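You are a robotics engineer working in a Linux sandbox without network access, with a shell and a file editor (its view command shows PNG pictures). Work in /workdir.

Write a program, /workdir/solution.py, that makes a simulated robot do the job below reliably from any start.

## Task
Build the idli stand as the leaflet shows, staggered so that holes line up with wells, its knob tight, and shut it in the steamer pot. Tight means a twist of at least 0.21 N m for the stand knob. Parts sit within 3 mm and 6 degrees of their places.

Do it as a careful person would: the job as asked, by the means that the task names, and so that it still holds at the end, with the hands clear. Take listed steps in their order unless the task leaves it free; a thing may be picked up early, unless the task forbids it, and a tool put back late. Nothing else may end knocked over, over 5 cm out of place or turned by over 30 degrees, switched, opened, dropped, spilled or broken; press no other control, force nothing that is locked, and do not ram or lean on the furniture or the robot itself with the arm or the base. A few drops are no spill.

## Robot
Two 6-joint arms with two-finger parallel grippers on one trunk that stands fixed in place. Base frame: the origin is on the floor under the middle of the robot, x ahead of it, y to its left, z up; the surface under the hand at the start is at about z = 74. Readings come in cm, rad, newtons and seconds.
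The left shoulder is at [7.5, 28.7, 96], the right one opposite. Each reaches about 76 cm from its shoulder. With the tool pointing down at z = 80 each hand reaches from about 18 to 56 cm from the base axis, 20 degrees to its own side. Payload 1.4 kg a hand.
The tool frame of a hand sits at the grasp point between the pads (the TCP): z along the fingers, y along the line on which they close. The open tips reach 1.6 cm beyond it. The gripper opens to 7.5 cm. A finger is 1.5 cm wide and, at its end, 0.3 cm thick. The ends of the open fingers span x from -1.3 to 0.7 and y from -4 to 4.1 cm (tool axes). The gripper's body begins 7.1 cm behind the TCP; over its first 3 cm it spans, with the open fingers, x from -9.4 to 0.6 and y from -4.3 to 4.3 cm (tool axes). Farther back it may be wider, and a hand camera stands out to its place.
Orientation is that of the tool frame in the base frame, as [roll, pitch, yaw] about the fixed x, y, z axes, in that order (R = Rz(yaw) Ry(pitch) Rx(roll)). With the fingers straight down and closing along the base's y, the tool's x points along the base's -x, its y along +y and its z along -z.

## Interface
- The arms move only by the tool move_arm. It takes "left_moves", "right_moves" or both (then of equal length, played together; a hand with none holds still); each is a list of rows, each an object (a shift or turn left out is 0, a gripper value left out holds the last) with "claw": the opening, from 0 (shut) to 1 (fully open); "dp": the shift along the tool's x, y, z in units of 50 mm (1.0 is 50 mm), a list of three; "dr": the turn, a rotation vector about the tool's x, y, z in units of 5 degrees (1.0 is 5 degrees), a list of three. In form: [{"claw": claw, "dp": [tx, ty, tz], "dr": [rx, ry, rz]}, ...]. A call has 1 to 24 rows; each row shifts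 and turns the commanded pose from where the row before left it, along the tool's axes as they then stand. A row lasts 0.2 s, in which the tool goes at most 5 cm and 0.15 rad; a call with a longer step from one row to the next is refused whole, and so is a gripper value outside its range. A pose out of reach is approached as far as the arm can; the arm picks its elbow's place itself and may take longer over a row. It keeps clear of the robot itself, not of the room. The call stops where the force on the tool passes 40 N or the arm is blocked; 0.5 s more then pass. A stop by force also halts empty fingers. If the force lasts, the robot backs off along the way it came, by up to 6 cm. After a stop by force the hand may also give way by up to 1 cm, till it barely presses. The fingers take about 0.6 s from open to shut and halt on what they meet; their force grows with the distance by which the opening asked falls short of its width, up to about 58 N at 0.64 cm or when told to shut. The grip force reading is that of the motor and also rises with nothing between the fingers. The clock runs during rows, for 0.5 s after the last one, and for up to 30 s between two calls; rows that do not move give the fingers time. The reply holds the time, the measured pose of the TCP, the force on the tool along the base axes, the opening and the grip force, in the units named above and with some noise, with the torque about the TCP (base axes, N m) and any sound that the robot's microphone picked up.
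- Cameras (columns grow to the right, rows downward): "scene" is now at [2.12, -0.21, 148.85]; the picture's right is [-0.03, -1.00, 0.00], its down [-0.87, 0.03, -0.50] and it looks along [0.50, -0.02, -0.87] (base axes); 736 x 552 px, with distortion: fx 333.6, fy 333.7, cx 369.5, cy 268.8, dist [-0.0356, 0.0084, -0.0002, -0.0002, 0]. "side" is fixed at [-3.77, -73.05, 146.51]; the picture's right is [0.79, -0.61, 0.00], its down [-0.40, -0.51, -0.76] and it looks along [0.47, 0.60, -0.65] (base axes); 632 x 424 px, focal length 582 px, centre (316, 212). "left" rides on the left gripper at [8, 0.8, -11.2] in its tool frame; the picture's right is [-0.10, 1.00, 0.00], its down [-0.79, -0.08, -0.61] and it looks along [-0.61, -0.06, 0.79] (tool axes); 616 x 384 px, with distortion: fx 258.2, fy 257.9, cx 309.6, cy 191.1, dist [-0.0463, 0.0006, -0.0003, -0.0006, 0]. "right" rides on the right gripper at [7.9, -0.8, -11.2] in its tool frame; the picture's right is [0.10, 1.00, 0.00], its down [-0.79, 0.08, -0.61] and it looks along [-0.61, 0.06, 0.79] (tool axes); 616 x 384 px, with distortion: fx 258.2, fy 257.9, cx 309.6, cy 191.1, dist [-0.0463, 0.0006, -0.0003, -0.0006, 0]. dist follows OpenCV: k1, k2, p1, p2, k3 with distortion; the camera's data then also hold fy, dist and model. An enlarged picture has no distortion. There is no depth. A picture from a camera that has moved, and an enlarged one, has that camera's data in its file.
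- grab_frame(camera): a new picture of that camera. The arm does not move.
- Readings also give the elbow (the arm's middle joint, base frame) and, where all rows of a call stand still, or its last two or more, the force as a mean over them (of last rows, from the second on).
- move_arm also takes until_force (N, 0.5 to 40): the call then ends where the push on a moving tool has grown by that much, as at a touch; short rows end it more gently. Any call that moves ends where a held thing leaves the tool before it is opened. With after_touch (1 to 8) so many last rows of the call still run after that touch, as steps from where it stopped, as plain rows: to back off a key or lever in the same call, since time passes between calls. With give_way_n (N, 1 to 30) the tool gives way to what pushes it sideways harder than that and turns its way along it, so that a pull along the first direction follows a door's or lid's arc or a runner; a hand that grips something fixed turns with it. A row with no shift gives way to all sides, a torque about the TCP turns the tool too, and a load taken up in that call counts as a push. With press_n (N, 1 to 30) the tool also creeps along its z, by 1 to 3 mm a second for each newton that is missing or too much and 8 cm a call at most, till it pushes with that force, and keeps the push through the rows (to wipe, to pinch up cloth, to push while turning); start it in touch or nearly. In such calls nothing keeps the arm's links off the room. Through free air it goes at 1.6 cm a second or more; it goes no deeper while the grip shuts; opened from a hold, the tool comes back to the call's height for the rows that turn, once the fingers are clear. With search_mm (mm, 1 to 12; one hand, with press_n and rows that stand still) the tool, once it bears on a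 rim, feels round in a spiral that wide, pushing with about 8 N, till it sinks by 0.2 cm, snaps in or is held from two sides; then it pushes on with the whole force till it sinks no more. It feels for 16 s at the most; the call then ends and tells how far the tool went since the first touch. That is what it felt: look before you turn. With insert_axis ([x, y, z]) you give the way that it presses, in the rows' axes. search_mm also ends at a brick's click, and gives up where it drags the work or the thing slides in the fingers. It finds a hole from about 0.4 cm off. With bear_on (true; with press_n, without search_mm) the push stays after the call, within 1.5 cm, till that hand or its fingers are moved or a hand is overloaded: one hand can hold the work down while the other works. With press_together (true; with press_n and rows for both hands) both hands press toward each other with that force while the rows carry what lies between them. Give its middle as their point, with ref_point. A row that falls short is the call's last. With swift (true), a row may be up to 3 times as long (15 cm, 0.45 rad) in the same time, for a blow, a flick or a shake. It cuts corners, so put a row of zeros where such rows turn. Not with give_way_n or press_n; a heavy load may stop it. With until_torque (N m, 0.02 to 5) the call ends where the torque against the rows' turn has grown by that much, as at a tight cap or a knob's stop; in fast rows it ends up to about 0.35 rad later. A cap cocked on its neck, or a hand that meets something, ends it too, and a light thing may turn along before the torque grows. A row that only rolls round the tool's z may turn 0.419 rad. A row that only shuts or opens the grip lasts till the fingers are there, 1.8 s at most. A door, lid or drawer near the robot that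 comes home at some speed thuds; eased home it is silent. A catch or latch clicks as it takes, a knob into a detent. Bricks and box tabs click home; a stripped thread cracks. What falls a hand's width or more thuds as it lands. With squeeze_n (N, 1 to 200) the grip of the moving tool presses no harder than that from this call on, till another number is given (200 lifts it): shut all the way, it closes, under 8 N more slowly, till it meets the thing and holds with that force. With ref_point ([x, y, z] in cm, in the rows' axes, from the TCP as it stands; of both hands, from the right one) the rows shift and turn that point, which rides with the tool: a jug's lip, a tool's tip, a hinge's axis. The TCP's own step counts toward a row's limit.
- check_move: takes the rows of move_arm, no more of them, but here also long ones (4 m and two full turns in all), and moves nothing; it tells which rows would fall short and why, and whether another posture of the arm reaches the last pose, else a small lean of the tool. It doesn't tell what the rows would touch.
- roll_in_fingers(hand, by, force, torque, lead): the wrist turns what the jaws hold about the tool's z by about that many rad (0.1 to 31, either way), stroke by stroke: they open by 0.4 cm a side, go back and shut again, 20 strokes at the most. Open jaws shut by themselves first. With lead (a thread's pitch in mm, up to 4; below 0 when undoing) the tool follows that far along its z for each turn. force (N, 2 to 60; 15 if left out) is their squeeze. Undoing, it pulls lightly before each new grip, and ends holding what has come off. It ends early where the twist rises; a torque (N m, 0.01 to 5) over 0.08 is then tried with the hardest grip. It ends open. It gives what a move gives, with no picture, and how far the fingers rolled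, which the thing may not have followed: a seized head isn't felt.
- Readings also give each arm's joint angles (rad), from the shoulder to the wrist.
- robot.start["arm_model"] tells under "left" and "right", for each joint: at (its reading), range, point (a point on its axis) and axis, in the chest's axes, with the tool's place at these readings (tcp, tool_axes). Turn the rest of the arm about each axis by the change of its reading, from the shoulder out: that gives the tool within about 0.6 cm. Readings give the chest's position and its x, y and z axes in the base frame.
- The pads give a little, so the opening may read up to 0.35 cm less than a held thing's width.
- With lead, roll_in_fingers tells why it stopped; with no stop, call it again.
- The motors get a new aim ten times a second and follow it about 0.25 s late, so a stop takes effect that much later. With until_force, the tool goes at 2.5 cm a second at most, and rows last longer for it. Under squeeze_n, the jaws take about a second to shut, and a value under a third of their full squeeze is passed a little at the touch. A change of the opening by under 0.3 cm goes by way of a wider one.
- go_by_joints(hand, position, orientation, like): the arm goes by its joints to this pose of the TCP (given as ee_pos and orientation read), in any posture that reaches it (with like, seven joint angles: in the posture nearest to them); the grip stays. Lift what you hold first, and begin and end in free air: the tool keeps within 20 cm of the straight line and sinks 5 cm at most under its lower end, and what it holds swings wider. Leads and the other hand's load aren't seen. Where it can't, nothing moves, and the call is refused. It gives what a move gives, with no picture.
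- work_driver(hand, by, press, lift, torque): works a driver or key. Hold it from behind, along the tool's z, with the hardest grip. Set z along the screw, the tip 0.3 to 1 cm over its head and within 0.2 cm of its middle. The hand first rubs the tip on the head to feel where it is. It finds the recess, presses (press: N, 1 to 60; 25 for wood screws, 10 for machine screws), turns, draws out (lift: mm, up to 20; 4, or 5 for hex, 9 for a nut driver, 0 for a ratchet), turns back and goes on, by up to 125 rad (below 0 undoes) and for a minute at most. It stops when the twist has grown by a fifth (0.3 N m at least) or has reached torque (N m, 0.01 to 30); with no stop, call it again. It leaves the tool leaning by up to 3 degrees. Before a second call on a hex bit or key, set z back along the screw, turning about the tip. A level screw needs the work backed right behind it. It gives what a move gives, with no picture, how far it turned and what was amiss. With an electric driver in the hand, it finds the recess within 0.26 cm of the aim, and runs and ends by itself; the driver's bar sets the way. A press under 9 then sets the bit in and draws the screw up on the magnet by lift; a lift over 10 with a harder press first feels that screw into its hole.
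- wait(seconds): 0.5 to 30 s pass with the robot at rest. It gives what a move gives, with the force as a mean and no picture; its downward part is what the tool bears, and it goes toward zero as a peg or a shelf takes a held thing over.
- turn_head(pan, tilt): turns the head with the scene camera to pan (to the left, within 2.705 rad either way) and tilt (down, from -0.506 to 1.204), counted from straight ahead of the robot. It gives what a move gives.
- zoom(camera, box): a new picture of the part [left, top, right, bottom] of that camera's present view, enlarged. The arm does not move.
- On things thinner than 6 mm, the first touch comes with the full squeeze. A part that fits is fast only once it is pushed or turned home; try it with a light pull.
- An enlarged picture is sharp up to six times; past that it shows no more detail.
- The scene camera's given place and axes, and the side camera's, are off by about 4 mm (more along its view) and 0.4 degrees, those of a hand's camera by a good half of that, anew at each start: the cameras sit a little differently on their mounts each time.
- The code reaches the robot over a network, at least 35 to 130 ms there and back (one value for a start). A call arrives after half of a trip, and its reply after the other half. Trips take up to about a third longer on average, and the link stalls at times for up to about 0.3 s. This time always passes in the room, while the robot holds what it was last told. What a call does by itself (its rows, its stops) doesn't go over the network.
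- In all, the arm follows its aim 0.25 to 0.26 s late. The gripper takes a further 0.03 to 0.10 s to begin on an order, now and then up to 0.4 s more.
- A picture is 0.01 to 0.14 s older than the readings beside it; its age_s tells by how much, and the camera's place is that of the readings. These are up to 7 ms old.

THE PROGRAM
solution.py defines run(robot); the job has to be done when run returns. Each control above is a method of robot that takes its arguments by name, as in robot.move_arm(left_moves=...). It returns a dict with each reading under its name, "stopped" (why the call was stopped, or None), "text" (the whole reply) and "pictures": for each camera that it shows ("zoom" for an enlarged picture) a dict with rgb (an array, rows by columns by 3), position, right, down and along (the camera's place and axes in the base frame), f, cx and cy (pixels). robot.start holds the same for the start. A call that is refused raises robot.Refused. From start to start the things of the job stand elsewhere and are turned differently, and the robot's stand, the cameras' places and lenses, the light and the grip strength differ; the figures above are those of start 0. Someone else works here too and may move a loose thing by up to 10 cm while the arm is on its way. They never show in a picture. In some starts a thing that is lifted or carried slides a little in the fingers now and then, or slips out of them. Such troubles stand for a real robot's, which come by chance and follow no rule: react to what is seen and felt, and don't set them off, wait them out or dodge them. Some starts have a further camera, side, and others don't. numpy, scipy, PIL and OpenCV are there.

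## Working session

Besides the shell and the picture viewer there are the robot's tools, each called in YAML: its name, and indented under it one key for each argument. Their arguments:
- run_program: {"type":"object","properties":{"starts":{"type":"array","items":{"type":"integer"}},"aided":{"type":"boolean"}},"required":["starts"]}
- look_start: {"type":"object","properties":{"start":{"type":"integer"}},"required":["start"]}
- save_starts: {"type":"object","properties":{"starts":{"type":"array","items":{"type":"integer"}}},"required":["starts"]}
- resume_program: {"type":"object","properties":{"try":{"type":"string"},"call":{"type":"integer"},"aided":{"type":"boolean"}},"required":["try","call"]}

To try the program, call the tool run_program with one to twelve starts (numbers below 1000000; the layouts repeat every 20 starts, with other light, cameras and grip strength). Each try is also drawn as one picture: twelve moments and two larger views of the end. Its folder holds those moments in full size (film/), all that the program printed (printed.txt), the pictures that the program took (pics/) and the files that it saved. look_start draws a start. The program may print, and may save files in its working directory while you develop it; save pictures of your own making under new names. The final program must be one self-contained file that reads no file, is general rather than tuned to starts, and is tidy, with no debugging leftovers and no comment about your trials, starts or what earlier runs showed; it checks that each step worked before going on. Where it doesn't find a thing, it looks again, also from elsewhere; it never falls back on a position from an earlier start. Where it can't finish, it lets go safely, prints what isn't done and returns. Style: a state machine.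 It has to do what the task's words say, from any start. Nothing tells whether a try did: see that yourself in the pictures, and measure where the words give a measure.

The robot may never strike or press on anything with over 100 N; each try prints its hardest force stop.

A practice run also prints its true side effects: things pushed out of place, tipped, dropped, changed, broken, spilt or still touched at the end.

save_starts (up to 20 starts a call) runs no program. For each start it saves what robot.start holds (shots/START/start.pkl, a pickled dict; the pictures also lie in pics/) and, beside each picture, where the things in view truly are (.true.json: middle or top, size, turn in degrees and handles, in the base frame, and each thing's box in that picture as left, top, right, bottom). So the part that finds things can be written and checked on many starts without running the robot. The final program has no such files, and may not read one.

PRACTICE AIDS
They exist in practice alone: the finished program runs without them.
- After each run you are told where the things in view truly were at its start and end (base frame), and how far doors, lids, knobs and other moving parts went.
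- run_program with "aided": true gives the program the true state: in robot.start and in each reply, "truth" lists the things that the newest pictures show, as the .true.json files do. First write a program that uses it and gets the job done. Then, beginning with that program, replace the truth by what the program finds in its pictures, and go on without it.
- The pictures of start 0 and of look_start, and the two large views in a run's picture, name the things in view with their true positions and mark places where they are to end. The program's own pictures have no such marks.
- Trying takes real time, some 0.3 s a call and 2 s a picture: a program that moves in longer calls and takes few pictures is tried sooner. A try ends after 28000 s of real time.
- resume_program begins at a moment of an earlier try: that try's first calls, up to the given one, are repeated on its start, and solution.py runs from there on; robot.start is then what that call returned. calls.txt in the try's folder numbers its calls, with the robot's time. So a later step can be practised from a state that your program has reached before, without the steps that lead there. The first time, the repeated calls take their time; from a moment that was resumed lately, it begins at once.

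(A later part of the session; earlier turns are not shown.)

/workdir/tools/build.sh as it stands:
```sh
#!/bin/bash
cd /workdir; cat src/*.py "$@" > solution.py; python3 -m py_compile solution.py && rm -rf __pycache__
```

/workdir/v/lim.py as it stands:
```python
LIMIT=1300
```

```bash
cd /workdir && cat src/f_scene.py
```

```text
# ---------------------------------------------------------------- the scene

def spacer_at(view, guess, sigma):
    """A spacer near a guess, known by a ring that is brighter than its bore and than the ground, or None."""
    pose, share = SPACER.outline.fit(view, guess, sigma, 0.5)
    contrast = sum(view.darkness(pose.p + 1.97 * UP, radius, 0.58) for radius in (0.2, 1.1))
    return Thing(SPACER, pose) if share > 0.48 and share + contrast > 1.12 else None


def lying_spacer_at(view, guess, sigma):
    """A spacer on its side near a guess, known by its outline and the bright stripe along it, or None.

    The outline may catch on the shadow, so the stripe tells where its axis lies.
    """
    pose, share = LYING_SPACER.outline.fit(view, guess, sigma, 1.6)
    eye = pose.local(view.pose.p)
    slant, offsets = np.arctan2(eye[1], eye[2]), np.linspace(-1.1, 1.1, 23)

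    def across(places):
        return np.mean([view.grey(pose.apply([x, 0, 0] + np.outer(offsets, rot_x(-slant)[:, 1]))) for x in places], 0)

    greys, beyond = across(np.linspace(-0.7, 0.7, 7)), across([-1.4, 1.4])
    peak = 4 + np.argmax(greys[4:-4])
    ground = max(greys[max(peak - 7, 0):peak].min(), greys[peak:peak + 8].min(), beyond[peak])
    shift = offsets[peak] + 0.78 * np.sin(slant / 2)
    found = share > 0.38 and greys[peak] > max(160, 1.45 * ground)
    return Thing(LYING_SPACER, pose.shifted(shift * pose.R[:, 1])) if found else None


def lying_knob_at(view, guess):
    """The knob on its side near a guess, known by its outline and by being dark all along, or None."""
    pose, share = LYING_KNOB.outline.fit(view, guess, deviations(0.5, 0.05, 0.03, 0.1), 1.6)
    head, stem = (np.median(view.grey(pose.apply([[x, y, 0] for y in np.linspace(-width, width, 9)])))
                  for x, width in ((0, 1.2), (1.7, 0.65)))
    ground = np.median(view.grey(pose.apply(ring(3.2, -1.4, 24) + [0.8, 0, 0])))
    return Thing(LYING_KNOB, pose) if share > 0.5 and max(head, stem) < min(90, 0.7 * ground) else None


def knob_likeness(view, guess, sigma):
    """How much a thing near a guess has the knob's outline, dark rim and colourless gloss; and its pose."""
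    pose, share = KNOB.outline.fit(view, guess, sigma, 0.5)
    _, pixels, normals = KNOB.outline.in_picture(view, pose)
    outward = normals * np.sign(((pixels - pixels.mean(0)) * normals).sum(1))[:, None] * view.scale(pose.p)
    rim, ground = (view.sample((pixels + step * outward)[None])[0].mean(1) + 1 for step in (-0.25, 0.3))
    top = view.sample(view.project(np.vstack([pose.p + ring(r, 3.1) for r in (0.3, 0.6, 0.9)]))[None])[0] + 1
    rim, gloss = np.median(rim), np.percentile(top.mean(1), 90)
    dark, glossy = 1 - rim / max(gloss, np.percentile(ground, 80)), 1 - rim / gloss
    return share + dark + glossy / 2 - np.ptp(top.mean(0)) / top.mean() - max(rim - 75, 0) / 100, pose


def in_line(point, others, eye):
    """Whether a point lies on an eye's line of sight to any of some others."""
    sight = (point - eye) / np.linalg.norm(point - eye)
    return any(np.linalg.norm(np.cross(sight, point - other)) < 1.0 for other in others)


class Scene:
    """What the head's camera finds on the table while the arms are out of its way.

    Before the camera has been levelled, heights are left loose.
    """

    def __init__(self, head, back=None):
        self.back, self.eye = back or 75.0, head.lens.pose.p
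        self.sigma = deviations(0.4, 0.015, 0.002) if back else deviations(1.0, 1.0, 0.02)
        self.pot = self.lid = self.stand = self.top_plate = self.top_knob = self.knob = None
        self.plates, self.spacers, self.handles = [], [], []
        self.tiers, self.top_spacer = 0, False
        self.gather(head, [(np.array([41, y, TABLE + 1]), radius)
                           for y, radius in [(0, 100), (-38, 25), (-4, 25), (30, 25)]])
        self.overviews = self.chart.views[:1]

    def gather(self, camera, balls):
        """Adds what is still missing from a camera's pictures of some balls, each a middle and a radius."""
        self.camera, self.views = camera, []
        self.chart = Chart([camera.look(*ball) for ball in balls])
        if not self.pot:
            self.find_pot()
        self.find_plates()
        if not self.stand:
            self.find_stand()
        if not self.lid:
            self.find_lid()
        self.find_spacers(spacer_at, self.small_leads([0.77, 0.39], 1.9, 0, 0.5, 8))
        if not (self.knob or self.top_knob):
            self.find_knob()
        self.find_spacers(lying_spacer_at, self.small_leads([0.8, 0.95, 1.1], 0.9, 0.76, 0.28, 16))

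    def close(self, point, radius):
        """An enlarged picture of a ball about a point; one that is at hand will do."""
        for view in self.views:
            if view.border(view.project(point)) > radius * view.scale(point):
                return view
        self.views.append(self.camera.look(point, radius))
        return self.views[-1]

    def candidates(self, radii, heights, least, most):
        """The middles of level rings that show at any of the heights, the clearest first."""
        shrink, apart = (1, 2) if min(radii) < 1 else (2, 2 + max(radii) / 3)
        return self.in_the_open([(score, foot + height * UP) for height in heights for score, foot in
                                 self.chart.peaks(self.chart.rings(radii, height, shrink), height, least, apart)], most)

    def in_the_open(self, peaks, most):
        """The best of some scored points on the work surface.

        Those that are hidden by a thing that has been found, or stand where it does, are passed
        over; only a plate may be in the pot.
        """
        def unclaimed(middle):
            others = [thing for thing in self.things if middle[2] < TABLE + 12 or thing.kind not in (POT, POT_HANDLE)]
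            return not Room(others, self.back).hides(middle + 0.1 * UP, self.chart.eye) and all(
                flat(middle - thing.p) > (1.8 if thing.kind is STAND else max(thing.kind.radius - 2, 1.5))
                for thing in others)

        middles = [middle for _, middle in sorted(peaks, key=lambda peak: -peak[0])
                   if PLATFORM_FRONT < middle[0] < self.back and abs(middle[1]) < 70]
        return itertools.islice(filter(unclaimed, middles[:80]), most)

    def find_pot(self):
        for middle in self.candidates([8.72, 9.07], [15.44], 0.3, 3):
            view = self.close(middle, 12.5)
            pose, share = POT.outline.fit(view, Pose(middle - 15.44 * UP), self.sigma, 0.6)
            cover = self.lid_at(Pose(middle + (LID_SEAT - 15.44) * UP))
            if cover or share > 0.45:
                self.pot, self.lid = Thing(POT, pose), cover or self.lid
                self.find_handles()
                return

    def find_handles(self):
        """Looks for the dark bar of the nearer handle; where none shows, one is assumed all round."""
        view = self.close(self.pot.p + POT_RIM * UP, 11.5)
        angles = bearing(view.pose.p - self.pot.p) + np.arange(-90, 90, 3) * DEG
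        bar = np.array([[0, y, 0] for y in np.linspace(-1.5, 1.5, 7)])

        def contrast(angle):
            on, inside, outside = (view.grey(Pose(self.pot.p + 12.9 * UP, rot_z(angle)).apply(bar + [radius, 0, 0]))
                                   for radius in (11.5, 10.3, 12.7))
            return np.mean(1 - (on + 5) / (np.minimum(inside, outside) + 5))

        best = max(angles, key=contrast)
        turns = [0, np.pi] if contrast(best) > 0.25 else np.arange(12) * np.pi / 6
        self.handles = [Thing(POT_HANDLE, Pose(self.pot.p + 9.8 * heading(best + turn + side)))
                        for turn in turns for side in (-0.2, 0.2)]

    def lid_at(self, guess, sigma=deviations(0.4, 0.3, 0.04)):
        """The lid near a guess, or None. Its rim is like the pot's, so its dark knob has to show as well."""
        view = self.close(guess.apply(3 * UP), 11)
        pose, share = LID.outline.fit(view, guess, np.maximum(self.sigma, sigma), 0.8)
        found = (share > 0.5 and view.darkness(pose.apply(7.0 * UP), 1.0, 3.0) > 0.33
                 and LID.handle.fit(view, pose, deviations(0.2, 0.1, 0.002), 0.4)[1] > 0.45)
        return Thing(LID, pose) if found else None

    def find_lid(self):
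        for middle in self.candidates([9.05], [0.9], 0.35, 4):
            self.lid = self.lid_at(Pose(middle - 0.9 * UP))
            if self.lid:
                return

    def plate_at(self, guess, least=0.55):
        pose, share = PLATE.outline.fit(self.close(guess.p, 8.5), guess, deviations(1, 1, 0.03, 0.1), 0.6)
        return Thing(PLATE, pose) if share > least else None

    def find_plates(self):
        """A plate also fits, though less well, nearer along its line of sight; so only one counts on each line."""
        heights = np.r_[TRAY_FLOOR + WELL_DEPTH, plate_height(np.arange(TIERS) + 1)] + 0.1
        for middle in self.candidates([7.55], heights, 0.5, 8):
            known = [thing.p for thing in self.things if thing.kind is PLATE]
            plate = not in_line(middle, known, self.chart.eye) and self.plate_at(Pose(middle - 0.1 * UP), 0.45)
            if plate and not in_line(plate.p, known, self.chart.eye):
                self.plates.append(plate)

    def leaning_rims(self, rim, places, most):
        """The likeliest poses of an arc that leans, by an angle at most, on something near any of the places."""
        leads, known = [], [thing.p for thing in self.plates + self.stack]
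        for place in places:
            view = max(self.chart.views[1:], key=lambda view: view.border(view.project(place)))
            outline = Outline(0.25, [rim], turns=leaning(rim[0], most, self.eye - place))
            leads.append(outline.fit(view, Pose(place), deviations(5, 0.8, 0.15), 4.8))
        for pose, _ in sorted(leads, key=lambda lead: -lead[1])[:20]:
            if pose.lean < most and not in_line(pose.p, known, self.eye):
                known.append(pose.p)
                yield pose

    def find_fallen(self):
        """Looks for the lid askew on the pot, and for a missing lid or plate that leans on something."""
        table = [np.array([x, y, TABLE]) for x in np.arange(23, self.back - 3, 8) for y in range(-60, 45, 8)]
        aloft = [place + (POT_RIM - 2.5) * UP for place in table if not self.pot or flat(place - self.pot.p) < 10]
        for places, most in ((aloft, 25 * DEG), (table, 70 * DEG)):
            if not self.lid:
                leads = self.leaning_rims((9.05, 0.8, 0, 0, 130), places, most)
                self.lid = next(filter(None, (self.lid_at(lead, deviations(1, 1, 0.1)) for lead in leads)), None)
        if self.covered and not self.pot:
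            self.pot = Thing(POT, Pose(np.r_[self.lid.p[:2], TABLE]))
            self.find_handles()
        if not self.covered and len(self.plates) + self.tiers < TIERS:
            leads = self.leaning_rims((7.6, 0.1, 0, 0, 180), table, 70 * DEG)
            self.plates += itertools.islice(filter(None, map(self.plate_at, leads)), 1)

    def find_stand(self):
        """Finds the stand by its foot or by its top plate, and what else is on its rod."""
        for middle in self.candidates([5.41], [0.33], 0.6, 2):
            pose, share = STAND.outline.fit(self.close(middle + 7 * UP, 10), Pose(middle - 0.33 * UP), self.sigma, 0.6)
            if share > 0.6:
                self.stand = Thing(STAND, pose)
                break
        level = [plate for plate in self.plates if plate.pose.lean < 12 * DEG]
        highest = max(level, key=lambda plate: plate.p[2], default=None)
        if not self.stand and highest and highest.p[2] > TABLE + plate_height(1) - 1:
            self.plates.remove(highest)
            floor = TABLE + POT_FLOOR * bool(self.pot and flat(highest.p - self.pot.p) < 3)
            self.tiers = int(np.clip(round((highest.p[2] - floor - plate_height(0)) / TIER), 1, TIERS))
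            sight = highest.p - self.chart.eye
            middle = highest.p + sight * (floor + plate_height(self.tiers) - highest.p[2]) / sight[2]
            self.top_plate, self.stand = highest, Thing(STAND, Pose([middle[0], middle[1], floor]))
        if not self.stand:
            return
        seat = self.stand.p + (COLLAR_TOP + self.tiers * TIER) * UP
        view = self.close(seat + 2 * UP, 4)
        if self.tiers < TIERS:
            sleeve, bare = (outline.fit(view, Pose(seat), deviations(0.05, 0.03, 0.002), 0.1)[1]
                            for outline in (THREADED_SPACER, BARE_SEAT))
            self.top_spacer = sleeve > bare
        else:
            likeness, pose = knob_likeness(view, Pose(seat + THREAD_LENGTH / 2 * UP), deviations(0.05, 0.4, 0.002))
            self.top_knob = Thing(KNOB, pose) if likeness > 1.15 else None

    def small_leads(self, radii, height, origin, least, most):
        """For each place where a small part may be, a close view, a guess of its pose and the guess's deviations."""
        for middle in self.candidates(radii, [height], least, most):
            guess = Pose(np.r_[middle[:2], TABLE + TRAY_FLOOR / 2 + origin])
            yield self.close(middle, 3.5), guess, deviations(0.5, 0.02, 0.002, 0.1)

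    def vacant(self, pose):
        return all(flat(pose.p - thing.p) > (2.4 if thing.kind is STAND else 1.3) for thing in self.things)

    def find_spacers(self, test, leads):
        found = (spacer for spacer in itertools.starmap(test, leads) if spacer and self.vacant(spacer.pose))
        for spacer in itertools.islice(found, max(TIERS - self.tiers - self.top_spacer - len(self.spacers), 0)):
            self.spacers.append(spacer)

    def find_knob(self):
        best = 1.38
        for likeness, pose in itertools.starmap(knob_likeness, self.small_leads([1.45], 2.9, 0, 0.33, 10)):
            if likeness > best and self.vacant(pose):
                best, self.knob = likeness, Thing(KNOB, pose)
            if best > 1.65:
                return
        if not self.knob:
            blots = [(score, foot + 1.7 * UP) for score, foot in self.chart.peaks(self.chart.blots(), 1.7, 0.25, 3)]
            lying = (lying_knob_at(self.close(middle, 4.5), Pose(middle)) for middle in self.in_the_open(blots, 4))
            self.knob = next((knob for knob in lying if knob and self.vacant(knob.pose)), None)

    @property
    def things(self):
        single = [self.pot, self.lid, self.stand, self.top_plate, self.top_knob, self.knob]
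        return [thing for thing in single if thing] + self.plates + self.spacers + self.handles

    @property
    def covered(self):
        return bool(self.lid and self.lid.p[2] > TABLE + POT_RIM - 3.5)

    @property
    def potted(self):
        return bool(self.stand and self.pot and flat(self.stand.p - self.pot.p) < 3)

    @property
    def small_parts(self):
        return self.spacers + ([self.knob] if self.knob else [])

    @property
    def lacks_small_parts(self):
        return len(self.spacers) + self.tiers + self.top_spacer < TIERS or not (self.knob or self.top_knob)

    @property
    def free_plates(self):
        """The loose plates that lie under no other."""
        def under(plate, other):
            between, overlap = (plate.p + other.p) / 2, flat(plate.p - other.p) < 2 * PLATE_RADIUS
            return overlap and other.pose.local(between)[2] < plate.pose.local(between)[2]

        others = [thing for thing in self.things if thing.kind is PLATE]
        return [plate for plate in self.plates if not any(under(plate, other) for other in others)]

    @property
    def stack(self):
        """The stand and what is on it."""
        return [thing for thing in (self.stand, self.top_plate, self.top_knob) if thing]

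    @property
    def built_stand(self):
        return Thing(BUILT_STAND, Pose(self.stand.p + KNOB_SEAT * UP, rot_z(self.top_plate.pose.yaw)))

    def room(self, without=(), added=()):
        return Room([thing for thing in self.things if thing not in without] + list(added), self.back)

    def levelling(self):
        """The correction of the head's pose that lays the plates, the stand and the pot level at their heights."""
        marks = [(plate, TABLE + TRAY_FLOOR + WELL_DEPTH, 0.06, 0.3 * DEG) for plate in self.plates]
        marks += [(self.stand, TABLE, 0.12, 1.0), (self.pot, TABLE, 0.08, 1.0)]

        def correction(x):
            return Pose(self.eye + x[2] * UP, from_rotvec([x[0], x[1], 0])) @ Pose(-self.eye)

        def misfit(x):
            poses = [correction(x) @ thing.pose for thing, _, _, _ in marks]
            return np.concatenate([x[:2] / (0.5 * DEG)] + [
                np.r_[(pose.p[2] - height) / noise, pose.R[:2, 2] / wobble]
                for pose, (_, height, noise, wobble) in zip(poses, marks)])

        return correction(least_squares(misfit, np.zeros(3), loss="soft_l1").x)

    def handy_spots(self, thing, others, arms, sliding=False):
        """Where on the bare table a thing would be out of the way, in sight and in reach, the best first.

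        For sliding, the straight way there has to be bare as well.
        """
        kind, small = thing.kind, thing.kind.small
        footprint = kind.hull[kind.hull[:, 2].argmin()]
        seeds = [one.p + ring(one.kind.radius + 2.5, 0, 36) for one in (self.stand, self.lid, thing) if one]
        bare = np.any([Chart([view]).bare_table(seeds) for view in self.overviews], axis=0)
        places = Chart.CORNER + (2 * np.moveaxis(np.indices(bare.shape), 0, -1) + 0.5) * Chart.CELL
        if not small:
            bare |= flat(places - thing.p[:2]) < kind.radius + 2
        _, flaws, stats, _ = cv2.connectedComponentsWithStats((~bare).astype(np.uint8))
        bare |= stats[flaws, cv2.CC_STAT_AREA] * (2 * Chart.CELL) ** 2 < (2 if small else 10)
        bare &= (places[..., 0] < self.back) & (places[..., 0] > PLATFORM_FRONT)
        space = cv2.distanceTransform(bare.astype(np.uint8), cv2.DIST_L2, 5)[::5, ::5] * 2 * Chart.CELL
        roomy = space > flat(footprint) + (1.5 if small else 0.2)
        spots, space = np.c_[places[::5, ::5][roomy], np.full(roomy.sum(), TABLE - footprint[2])], space[roomy]

        def spread(kind):
            return PLATE_RADIUS if kind is STAND else kind.radius

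        moved = flat(spots - thing.p)
        reaches = np.array([flat(spots - arm.base) for arm in arms])
        easy_reach = 43 if kind is BUILT_STAND else 48 if small else 52
        beyond = (reaches.max(0) if kind is STAND else reaches.min(0)) - easy_reach
        cost = (0.1 * moved + np.maximum(28 - spots[:, 0], 0) + 0.5 * np.maximum(beyond, 0)
                + np.maximum(flat(footprint) + 2.5 - space, 0))
        for other in others:
            gap = flat(spots - other.p) - spread(kind) - spread(other.kind)
            wish = 5.0 if small or other.kind.small else 2.5
            cost += np.where(gap < 1.0, np.inf, 2 * np.maximum(wish - gap, 0))
        if small and self.stand:
            tower = Room([Thing(PLATE, Pose(self.stand.p + ROD_TOP * UP))], self.back)
            cost += [10 * tower.hides(spot, self.eye) for spot in spots]
        if sliding and np.isfinite(cost).any():
            free = cKDTree(spots[np.isfinite(cost)])
            for share in (0.25, 0.5, 0.75):
                cost[free.query(thing.p + share * (spots - thing.p))[0] > 0.9] = np.inf
        cost[moved < (10 if kind in (LID, STAND) and self.lacks_small_parts else 3)] = np.inf
        return [spots[k] for k in np.argsort(cost)[:30:4] if cost[k] < np.inf]
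```

```bash
cd /workdir && cat src/b_vision.py src/c_things.py
```

```text
# ---------------------------------------------------------------- pictures

def picture_pose(picture):
    axes = np.column_stack([picture["right"], picture["down"], picture["along"]])
    return Pose(picture["position"], Rotation.from_matrix(axes).as_matrix())


class View:
    """A picture with its camera's pose in the world."""

    def __init__(self, picture, pose):
        self.pose = pose
        self.rgb = np.ascontiguousarray(picture["rgb"], np.uint8)
        self.size = np.array(self.rgb.shape[1::-1])
        self.focal = np.array([picture["f"], picture.get("fy", picture["f"])], float)
        self.centre = np.array([picture["cx"], picture["cy"]], float)
        self.dist = np.array(picture.get("dist", np.zeros(5)), float)

    def project(self, points):
        local = self.pose.local(points)
        xy = local[..., :2] / np.maximum(local[..., 2:], 0.1)
        if self.dist.any():
            r2 = np.minimum((xy ** 2).sum(-1, keepdims=True), 3.0)
            xy = xy * (1 + self.dist[0] * r2 + self.dist[1] * r2 ** 2)
        return xy * self.focal + self.centre

    def border(self, pixels):
        """How far pixels lie inside the picture."""
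        return np.minimum(pixels, self.size - pixels).min(-1)

    def scale(self, point):
        """Pixels to the cm at a point."""
        return self.focal[0] / max(self.pose.local(point)[2], 1.0)

    def sample(self, pixels, image=None):
        pixels = np.asarray(pixels, np.float32)
        return cv2.remap(self.rgb if image is None else image, pixels[..., 0], pixels[..., 1],
                         cv2.INTER_LINEAR, borderMode=cv2.BORDER_REPLICATE).astype(np.float32)

    def grey(self, points):
        return self.sample(self.project(points)[None])[0].mean(1)

    def darkness(self, point, radius, other):
        """How much darker a level ring about a point is than another; 1 at most."""
        dark, bright = (np.median(self.grey(point + ring(size, 0, 24))) for size in (radius, other))
        return 1 - (dark + 5) / (bright + 5)

    def dark_spots(self, point):
        """Middles of the dark spots on bright ground that would be under 1 cm wide at a point."""
        grey, width = self.rgb.mean(2), max(9, self.scale(point))
        kernel = cv2.getStructuringElement(cv2.MORPH_ELLIPSE, (int(width) | 1,) * 2)
        ground = cv2.morphologyEx(grey, cv2.MORPH_CLOSE, kernel)
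        depth = ground - grey
        mask = (depth > 0.25 * ground) & (ground > 60)
        count, labels, stats, _ = cv2.connectedComponentsWithStats(mask.astype(np.uint8))
        rows, cols = np.nonzero(mask)
        label, weight = labels[rows, cols], depth[rows, cols]
        total = np.bincount(label, weight, count) + 1e-9
        middles = np.column_stack([np.bincount(label, weight * cols, count) / total,
                                   np.bincount(label, weight * rows, count) / total])
        w, h, area = stats[:, 2], stats[:, 3], stats[:, 4]
        return middles[(area >= 4) & (np.maximum(w, h) < width) & (area > 0.45 * w * h)]


def blurred(image, sigma):
    return cv2.GaussianBlur(image.astype(np.float32), (0, 0), sigma)


def edge_field(rgb, floor=3.0):
    """Each pixel's edge as a complex number: up to 1 long, at twice the angle of its gradient."""
    squares = grey = power = 0
    for channel in cv2.split(rgb):
        soft = blurred(channel, 0.8)
        square = (cv2.Sobel(soft, -1, 1, 0, scale=0.125) + 1j * cv2.Sobel(soft, -1, 0, 1, scale=0.125)) ** 2
        squares, power, grey = squares + square, power + np.abs(square), grey + soft / 3
    return squares / (power + 3 * (floor * (0.3 + grey / 150)) ** 2)


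def refine(view, pose, twist, points, targets, normals, noise, sigma):
    """Improves the twist of a frame so that its points fall on target pixels, along the normals."""
    for _ in range(3):
        moved = pose.nudged(twist)
        world = moved.apply(points)
        pixels = view.project(world)
        slope = np.column_stack([((view.project(world + 0.01 * axis) - pixels) * normals).sum(1) / 0.01
                                 for axis in np.eye(3)])
        jacobian = np.c_[slope, np.cross(world - moved.p, slope)] * sigma / noise
        miss = ((targets - pixels) * normals).sum(1) / noise
        weighted = jacobian.T / (1 + (miss / 2) ** 2)
        twist = twist + sigma * np.linalg.solve(weighted @ jacobian + np.eye(6), weighted @ miss - twist / sigma)
    return twist


def fit_spots(view, spots, pose, points, sigma, reach, rolls=(0.0,)):
    """Moves a frame till its points fall on spots in the picture.

    sigma holds the prior's six deviations, reach how many pixels the guess may be off and rolls
    the turns of the picture to try. Returns the frame and the mask of the points that were matched.
    """
    scale = view.scale(pose.apply(points.mean(0)))
    best = pose, np.zeros(len(points), bool)
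    if len(spots) < 6:
        return best
    tree, guess, leads = cKDTree(spots), view.project(pose.apply(points)), []
    for roll in rolls:
        rolled = (guess - guess.mean(0)) @ rot_z(roll)[:2, :2] + guess.mean(0)
        shifts = (spots[None] - rolled[:, None]).reshape(-1, 2)
        shifts = shifts[np.hypot(*shifts.T) < reach]
        if len(shifts):
            votes = cKDTree(shifts).query_ball_point(shifts, 0.35 * scale, return_length=True)
            for _ in range(3):
                shift = shifts[np.argmax(votes)]
                leads.append((votes.max(), rolled + shift))
                votes = np.where(np.hypot(*(shifts - shift).T) < 0.6 * scale, 0, votes)
    tight = max(1.2, 0.06 * scale)
    for _, pixels in sorted(leads, key=lambda lead: -lead[0])[:8]:
        twist = np.zeros(6)
        for gate in (0.45 * scale, 0.45 * scale, 0.4 * scale, 0.3 * scale, 0.15 * scale, tight):
            gap, nearest = tree.query(pixels)
            used = gap < gate
            if used.sum() < 5:
                break
            twist = refine(view, pose, twist, points[used].repeat(2, 0), spots[nearest[used]].repeat(2, 0),
                           np.tile(np.eye(2), (used.sum(), 1)), 0.25 * gate, sigma)
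            pixels = view.project(pose.nudged(twist).apply(points))
        else:
            used = tree.query(pixels)[0] < tight
            if used.sum() > best[1].sum():
                best = pose.nudged(twist), used
    return best


class Outline:
    """The edges that a round thing shows.

    An arc (radius, height, bulge, first, last) runs between two angles, in degrees from its point
    nearest the camera, on both sides; a bead's outline bulges out, or in, by the bead's radius.
    A wall (radius, low, high) gives the two upright edges of a cylinder. Or else bright discs
    (middle, radius) lie round the axis and tell how the thing is turned. grain is the finest detail
    that counts; turns are the changes of a guessed pose that a search tries.
    """

    def __init__(self, grain, arcs=(), walls=(), discs=(), turns=None):
        self.grain, self.arcs, self.walls, self.discs, self.turns = grain, arcs, walls, discs, turns or yawed([0])
        self.shows_yaw = bool(discs or turns)
        self.middle = np.mean([arc[1] for arc in arcs] + [middle[2] for middle, _ in discs]) * UP

    def seen_from(self, eye):
        """Points on the edges and the edges' directions, for a camera at a point of the thing's frame."""
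        points, tangents = [], []
        for radius, height, bulge, first, last in self.arcs:
            count = int(np.clip((last - first) * DEG * radius / (3 * self.grain), 3, 60))
            angles = (first + (last - first) * (np.arange(count) + 0.5) / count) * DEG
            angles = bearing(eye) + np.r_[angles, -angles]
            out = np.column_stack([np.cos(angles), np.sin(angles), 0 * angles])
            middle, along = radius * out + height * UP, np.cross(UP, out)
            across = np.cross(along, eye - middle) * np.sign(eye[2] - height)
            points.append(middle + bulge * across / np.linalg.norm(across, axis=1, keepdims=True))
            tangents.append(along)
        for radius, low, high in self.walls:
            heights = np.linspace(low, high, int(np.clip((high - low) / (3 * self.grain), 3, 30)))
            for side in (-1, 1):
                foot = radius * heading(bearing(eye) + side * np.arccos(min(radius / flat(eye), 1)))
                points.append(foot + heights[:, None] * UP)
                tangents.append(np.tile(UP, (len(heights), 1)))
        for middle, radius in self.discs:
            points.append(middle + ring(radius, 0, 40))
            tangents.append(np.cross(UP, ring(1, 0, 40)))
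        return np.vstack(points), np.vstack(tangents)

    def in_picture(self, view, pose):
        """The edges' points in the thing's frame, their pixels and their normals in the picture."""
        points, tangents = self.seen_from(pose.local(view.pose.p))
        pixels = view.project(pose.apply(points))
        along = view.project(pose.apply(points + 0.01 * tangents)) - pixels
        return points, pixels, along[:, ::-1] * [1, -1] / (np.linalg.norm(along, axis=1, keepdims=True) + 1e-9)

    def search(self, view, pose, reach):
        """The turned pose and the shift in the picture, up to a reach in cm, that lay the outline best on edges."""
        scale = view.scale(pose.apply(self.middle))
        shrink = max(self.grain * scale / 1.2, 1.0)
        span = int(reach * scale / shrink) + 1
        field = edge_field(cv2.resize(view.rgb, None, fx=1 / shrink, fy=1 / shrink, interpolation=cv2.INTER_AREA))
        field = np.pad(field, 2 * span + 2)
        poses = [pose @ turn for turn in self.turns]
        totals = np.zeros((len(poses), 2 * span + 1, 2 * span + 1))
        for turned, total in zip(poses, totals):
            _, pixels, normals = self.in_picture(view, turned)
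            corners = np.round((pixels + 0.5) / shrink - 0.5).astype(int) + span + 2
            for (x, y), slant in zip(corners, (normals @ [1, -1j]) ** 2):
                window = field[max(y, 0):y + 2 * span + 1, max(x, 0):x + 2 * span + 1]
                if window.shape == total.shape:
                    total += (window * slant).real
        offsets = np.moveaxis(np.mgrid[-span:span + 1, -span:span + 1][::-1], 0, -1)
        totals *= 1 - 0.15 * (offsets ** 2).sum(-1) / span ** 2
        best, row, column = np.unravel_index(np.argmax(totals), totals.shape)
        return poses[best], offsets[row, column] * shrink

    def fit(self, view, pose, sigma, reach):
        """Moves a pose till the outline lies on the picture's edges; also tells what share of it does."""
        grain = max(self.grain * view.scale(pose.apply(self.middle)), 1.2)
        sigma = sigma if self.shows_yaw else np.r_[sigma[:5], 1e-3]
        soft = blurred(view.rgb, max(0.25 * grain, 0.7))
        (pose, shift), twist, share = self.search(view, pose, reach), np.zeros(6), 0.0
        for gate in np.array([7.0, 5.0, 3.0] * bool(self.discs) + [2.0, 2.0, 1.5, 1.0, 0.7, 0.5]) * grain:
            points, pixels, normals = self.in_picture(view, pose.nudged(twist))
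            pixels, shift = pixels + shift, 0
            offsets, found = nearest_edges(view, soft, pixels, normals, gate, bool(self.discs))
            if found.sum() < 8:
                return pose, 0.0
            share = found.mean()
            twist = refine(view, pose, twist, points[found], (pixels + offsets[:, None] * normals)[found],
                           normals[found], 0.4 * gate, sigma)
        return pose.nudged(twist), share


class LyingOutline(Outline):
    """The edges of a round thing that lies along the x axis of its frame.

    ends holds its outline as if it stood with +x up, and with -x up; the one that faces the camera counts.
    """

    def __init__(self, ends, turns):
        super().__init__(ends[0].grain, ends[0].arcs, turns=turns)
        self.ends, self.middle = ends, np.zeros(3)

    def seen_from(self, eye):
        axes = rot_y(np.copysign(np.pi / 2, eye[0]))
        return [vectors @ axes.T for vectors in self.ends[int(eye[0] < 0)].seen_from(eye @ axes)]


def nearest_edges(view, image, pixels, normals, gate, rising):
    """For each pixel, how far along its normal a clear edge that runs its way lies, and whether one does.

    With rising, only edges count across which the picture gets brighter along the normal.
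    """
    steps = np.linspace(-gate - 1.5, gate + 1.5, 31)
    line = pixels[:, None] + steps[:, None] * normals[:, None]

    def slope(direction):
        ahead, behind = (view.sample(line + sign * direction[:, None], image) for sign in (0.7, -0.7))
        return (ahead - behind) / (0.3 + (ahead + behind).mean(2, keepdims=True) / 300)

    across, along = slope(normals), slope(normals[:, ::-1] * [1, -1])
    across, along = np.linalg.norm(np.maximum(across, 0) if rising else across, axis=2), np.linalg.norm(along, axis=2)
    before, here, after = across[:, :-2], across[:, 1:-1], across[:, 2:]
    peaks = (here >= before) & (here > after) & (here > 4.0) & (along[:, 1:-1] < 0.55 * here)
    offsets = steps[1:-1] + (steps[1] - steps[0]) * (after - before) / np.maximum(4 * here - 2 * (before + after), 1e-6)
    merit = np.where(peaks & (np.abs(offsets) < gate), np.sqrt(here) * np.exp(-(offsets / (gate + 1)) ** 2), 0)
    best = np.arange(len(pixels)), merit.argmax(1)
    return offsets[best], (merit[best] > 0) & (view.border(pixels) > gate + 2)


class Chart:
    """The table from straight above, put together from enlarged pictures taken from one place."""

    CORNER, CELL, SHAPE = np.array([10.0, -80.0]), 0.1, (900, 1400)

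    def __init__(self, views):
        self.views, self.eye, self.fields = views, views[0].pose.p, {}
        self.rgb = np.zeros(self.SHAPE + (3,), np.uint8)
        to_table = np.array([[0, self.CELL, self.CORNER[0]], [self.CELL, 0, self.CORNER[1]], [0, 0, TABLE]])
        for view in views:
            lens = np.array([[view.focal[0], 0, view.centre[0]], [0, view.focal[1], view.centre[1]], [0, 0, 1]])
            warp = lens @ view.pose.R.T @ (to_table - np.outer(self.eye, [0, 0, 1]))
            cv2.warpPerspective(view.rgb, warp, self.SHAPE[::-1], self.rgb,
                                cv2.INTER_LINEAR | cv2.WARP_INVERSE_MAP, cv2.BORDER_TRANSPARENT)

    def swell(self, height):
        """How much larger than life the chart shows what is at a height over the table."""
        return (self.eye[2] - TABLE) / (self.eye[2] - TABLE - height)

    def field(self, shrink):
        if shrink not in self.fields:
            small = cv2.resize(self.rgb, None, fx=1 / shrink, fy=1 / shrink, interpolation=cv2.INTER_AREA)
            self.fields[shrink] = edge_field(small, 3.0 * shrink ** 0.5)
        return self.fields[shrink]

    def rings(self, radii, height, shrink):
        """For each cell, how clearly level rings at a height show about it, from 0 to 1."""
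        radii = np.array(radii) * self.swell(height) / (self.CELL * shrink)
        half = int(radii.max()) + 3
        rows, cols = np.mgrid[-half:half + 1, -half:half + 1]
        weight = sum(np.exp(-(np.hypot(rows, cols) - radius) ** 2 / 0.8) for radius in radii)
        kernel = weight / weight.sum() * np.exp(2j * np.arctan2(rows, cols))
        field = self.field(shrink)
        return sum(cv2.filter2D(part(field), -1, part(kernel), borderType=cv2.BORDER_CONSTANT)
                   for part in (np.real, np.imag))

    def blots(self):
        """For every other cell, how much darker a patch 2 cm wide about it is than its surroundings, up to 1."""
        grey = cv2.resize(self.rgb, None, fx=0.5, fy=0.5, interpolation=cv2.INTER_AREA).mean(2)
        patch = blurred(grey, 3)
        ground = cv2.morphologyEx(patch, cv2.MORPH_CLOSE, cv2.getStructuringElement(cv2.MORPH_ELLIPSE, (29, 29)))
        return (1 - (patch + 5) / (ground + 5)) * (patch < 100) + (100 - patch) / 1000

    def peaks(self, score, height, least, apart):
        """Where the feet of the things stand that score best, with their scores."""
        shrink = self.SHAPE[0] / len(score)
        size = int(apart / (self.CELL * shrink)) | 1
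        cells = np.argwhere((score > least) & (score == cv2.dilate(score, np.ones((size, size)))))
        places = self.CORNER + ((cells + 0.5) * shrink - 0.5) * self.CELL
        places = self.eye[:2] + (places - self.eye[:2]) / self.swell(height)
        return sorted(((score[tuple(cell)], np.r_[place, TABLE]) for cell, place in zip(cells, places)),
                      key=lambda peak: -peak[0])

    def bare_table(self, seeds):
        """For every other cell, whether it shows the same even surface as most of a ring of seeds."""
        small = cv2.resize(self.rgb, None, fx=0.5, fy=0.5, interpolation=cv2.INTER_AREA)
        logs = np.log(blurred(small, 0.8) + 16)
        tones = np.dstack([logs.mean(2), 2 * (logs[..., 0] - logs[..., 2])])
        rough = np.linalg.norm(cv2.morphologyEx(tones, cv2.MORPH_GRADIENT, np.ones((3, 3))), axis=2)
        even = cv2.erode((rough < 0.17).astype(np.uint8), np.ones((3, 3)))
        labels = cv2.connectedComponents(even, connectivity=4)[1]
        keep = []
        for points in seeds:
            cells = np.clip((points[:, :2] - self.CORNER) / (2 * self.CELL), 0, np.array(even.shape) - 1).astype(int)
            keep.append(np.bincount(labels[cells[:, 0], cells[:, 1]], minlength=2)[1:].argmax() + 1)
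        return np.isin(labels, keep)


# ---------------------------------------------------------------- the things

ROD_TOP = 16.3
COLLAR_TOP = 1.6
SPACER_HEIGHT = 2.0
HUB_HEIGHT = 1.3
TIER = SPACER_HEIGHT + HUB_HEIGHT
TIERS = 4
KNOB_SEAT = COLLAR_TOP + TIERS * TIER
THREAD_LENGTH = 0.6  # from where the knob rests on the thread to its seat
WELL_DEPTH = 1.0
PLATE_RADIUS = 7.65
POT_RIM = 15.5
POT_FLOOR = 0.4
LID_SEAT = 14.7
STAGGER, PLATE_PERIOD = 60 * DEG, 120 * DEG
WELLS = [4.35 * heading(angle * DEG) + 0.02 * UP for angle in (60, 180, 300)]
HOLES = np.array([radius * heading((angle + group) * DEG) + 0.1 * UP for group in (0, 120, 240)
                  for radius, angle in [(4.0, 0), (5.2, -8), (5.2, 8), (6.4, -14), (6.4, 0), (6.4, 14)]])


class Kind:
    """A round part; heights count from its foot, a plate's from the foot of its hub.

    body lists (radius, top) of upright cylinders that enclose it and hull (radius, height) of the
    rings that lead when it is carried. outline is what the head sees of it and handle what a hand's
    camera sees. The fingers' tips take it at the height grip, where it is width thick; they open
    wider by slack. A part that has fallen over counts from a point of its axis; feet tells how far
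    along that axis the ends are on which it can be stood.
    """

    def __init__(self, name, body, hull=(), outline=None, handle=None, grip=0.0, width=0.0, squeeze=0.0, weight=0.0,
                 slack=1.5, feet=()):
        self.name, self.body, self.outline, self.handle = name, body, outline, handle or outline
        self.grip, self.width, self.squeeze, self.weight = grip, width, squeeze, weight
        self.hull = np.vstack([np.zeros((0, 3))] + [ring(r, z, 20 if r > 2 else 4) for r, z in hull])
        self.radius = max(radius for radius, _ in body)
        self.opening, self.small, self.feet = width + slack, self.radius < 3, feet


ROD_END = [(0.197, 16.3, 0, 0, 180), (0.197, 16.3, 0, 90, 180)]
ROD = Outline(0.025, ROD_END + [(0.287, 14.7, 0, 0, 70), (0.287, 14.7, 0, 5, 65)], [(0.29, 14.0, 16.1)])
ROD_IN_HUB = Outline(0.03, ROD_END + [(0.88, KNOB_SEAT, 0, 0, 150)], [(0.29, 15.0, 16.1), (0.9, 13.8, 14.7)])
ROD_TIP = Outline(0.025, ROD_END, [(0.283, 15.0, 16.1)] * 2)
THREADED_SPACER = Outline(0.04, [(0.765, 1.97, 0, 0, 150)], [(0.792, 0.3, 1.9)])
BARE_SEAT = Outline(0.04, [(0.377, 0, 0, 0, 100)], [(0.293, 0.2, 1.9)])
SPACER = Kind(
    "spacer", [(0.8, SPACER_HEIGHT)], [(0.8, 0)],
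    Outline(0.06, [(0.762, 1.97, 0, 0, 180), (0.395, 1.97, 0, 0, 180)]),
    Outline(0.04, [(0.783, 1.97, 0, 0, 180), (0.377, 1.97, 0, 0, 180), (0.795, 0, 0, 0, 80)], [(0.792, 0.1, 1.9)]),
    grip=1.1, width=1.6, squeeze=30, weight=0.2)
SPACER_ENDS = [Outline(0.06, [(0.78, 0.99, 0, 0, 180), (0.78, -0.99, 0, 0, 85)], [(0.78, -0.89, 0.89)] * 2)] * 2
LYING_SPACER = Kind(
    "lying spacer", [(1.25, 0.8)], [(1.2, -0.76)],
    LyingOutline(SPACER_ENDS, yawed(range(-90, 90, 10))), LyingOutline(SPACER_ENDS, yawed([-8, 0, 8])),
    grip=-0.6, width=1.6, squeeze=30, weight=0.2, slack=2.2, feet=(-1.0, 1.0))
PLATE = Kind(
    "plate", [(PLATE_RADIUS, 0.3), (0.9, HUB_HEIGHT)], [(PLATE_RADIUS, -0.2), (6.0, -WELL_DEPTH)],
    Outline(0.08, discs=[(well, 2.635) for well in WELLS], turns=yawed(range(-60, 60, 3))),
    grip=0.4, width=1.8, squeeze=50, weight=1.3)
KNOB = Kind(
    "knob", [(1.5, 3.3)], [(1.0, 0)],
    Outline(0.1, [(1.315, 2.962, 0.16, 90, 180), (1.478, 1.874, 0, 0, 80)], [(1.51, 1.95, 2.85)]),
    Outline(0.06, [(1.315, 2.962, 0.16, 90, 180), (1.478, 1.874, 0, 0, 80), (0.874, 0, 0, 0, 80)],
            [(1.51, 1.95, 2.85), (0.851, 0.1, 1.0)]),
    grip=1.7, width=3.0, squeeze=40, weight=0.2)
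KNOB_ENDS = [Outline(0.08, [(0.874, 2.45, 0, 90, 180), (1.478, 0.58, 0, 90, 135), (1.315, -0.51, 0.16, 0, 85)],
                     [(1.48, -0.4, 0.5), (0.83, 1.2, 2.35)] * 2),
             Outline(0.08, [(1.315, 0.51, 0.16, 90, 180), (1.478, -0.58, 0, 45, 85), (0.874, -2.45, 0, 0, 85)],
                     [(1.48, -0.5, 0.4), (0.83, -2.35, -1.2)] * 2)]
LYING_KNOB = Kind(  # it rests on the rim of its head, or droops onto its stem as well
    "lying knob", [(2.5, 1.5)], [(1.5, -1.45)],
    LyingOutline(KNOB_ENDS, [turn @ Pose(np.zeros(3), rot_y(droop * DEG))
                             for turn in yawed(range(0, 360, 10)) for droop in (0, 18)]),
    LyingOutline(KNOB_ENDS, yawed([-8, 0, 8])),
    grip=-0.6, width=3.0, squeeze=40, weight=0.2, slack=2.0, feet=(2.45,))
LID = Kind(
    "lid", [(9.1, 1.6), (7.5, 3.2), (5.0, 4.7), (1.7, 8.0)], [(9.1, 0)],
    Outline(0.1, [(8.99, 0.885, 0.123, 0, 130), (8.99, 0.885, -0.123, 0, 110), (1.22, 7.22, 0.35, 80, 180)]),
    Outline(0.04, [(1.228, 7.185, 0.35, 90, 180), (1.354, 6.27, 0.2, 0, 90)], [(1.56, 6.5, 7.1)]),
    grip=6.0, width=3.2, squeeze=50, weight=2.2)
POT = Kind(
    "pot", [(9.1, POT_RIM)], outline=Outline(0.1, [(8.895, 15.44, 0.174, 0, 180), (8.895, 15.44, -0.174, 0, 180)]))
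POT_HANDLE = Kind("pot handle", [(2.4, 13.5)])
STAND = Kind(
    "stand", [(5.6, 0.6), (1.0, COLLAR_TOP), (0.8, ROD_TOP)], [(5.6, 0), (PLATE_RADIUS, 2.6)],
    Outline(0.08, [(5.41, 0.33, 0, 0, 180), (0.82, 1.66, 0, 0, 130)], [(0.29, 4, 16)]), ROD,
    grip=ROD_TOP - 1.2, width=0.6, squeeze=58, weight=1.0)
BUILT_STAND = Kind(  # its heights count from the foot of its knob
    "built stand", [(PLATE_RADIUS, -1.0), (1.5, 3.3)], [(5.6, -KNOB_SEAT), (PLATE_RADIUS, -12.0), (PLATE_RADIUS, -6.0)],
    KNOB.handle, grip=1.9, width=3.0, squeeze=58, weight=6.3)


class Thing:
    def __init__(self, kind, pose):
        self.kind, self.pose = kind, pose

    @property
    def p(self):
        return self.pose.p

    def cylinders(self):
        return [(*self.pose.apply(top * UP)[:2], radius, self.pose.apply(top * UP)[2] + radius * np.sin(self.pose.lean))
                for radius, top in self.kind.body]


def plate_height(tier):
    """Of a plate's hub over the stand's foot; the lowest plate is tier 1."""
    return COLLAR_TOP + tier * TIER - HUB_HEIGHT


def deviations(level, height, lean, yaw=1e-3):
    return np.array([level, level, height, lean, lean, yaw])
```

```bash
cd /workdir && cp -r src v/src_032 && echo "LIMIT=1700" > v/lim.py && tools/build.sh v/lim.py tools/spy.py && python3 -c "import ast;ast.parse(open('solution.py').read())" && grep -c "tip_over" solution.py
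```

```text
0
```

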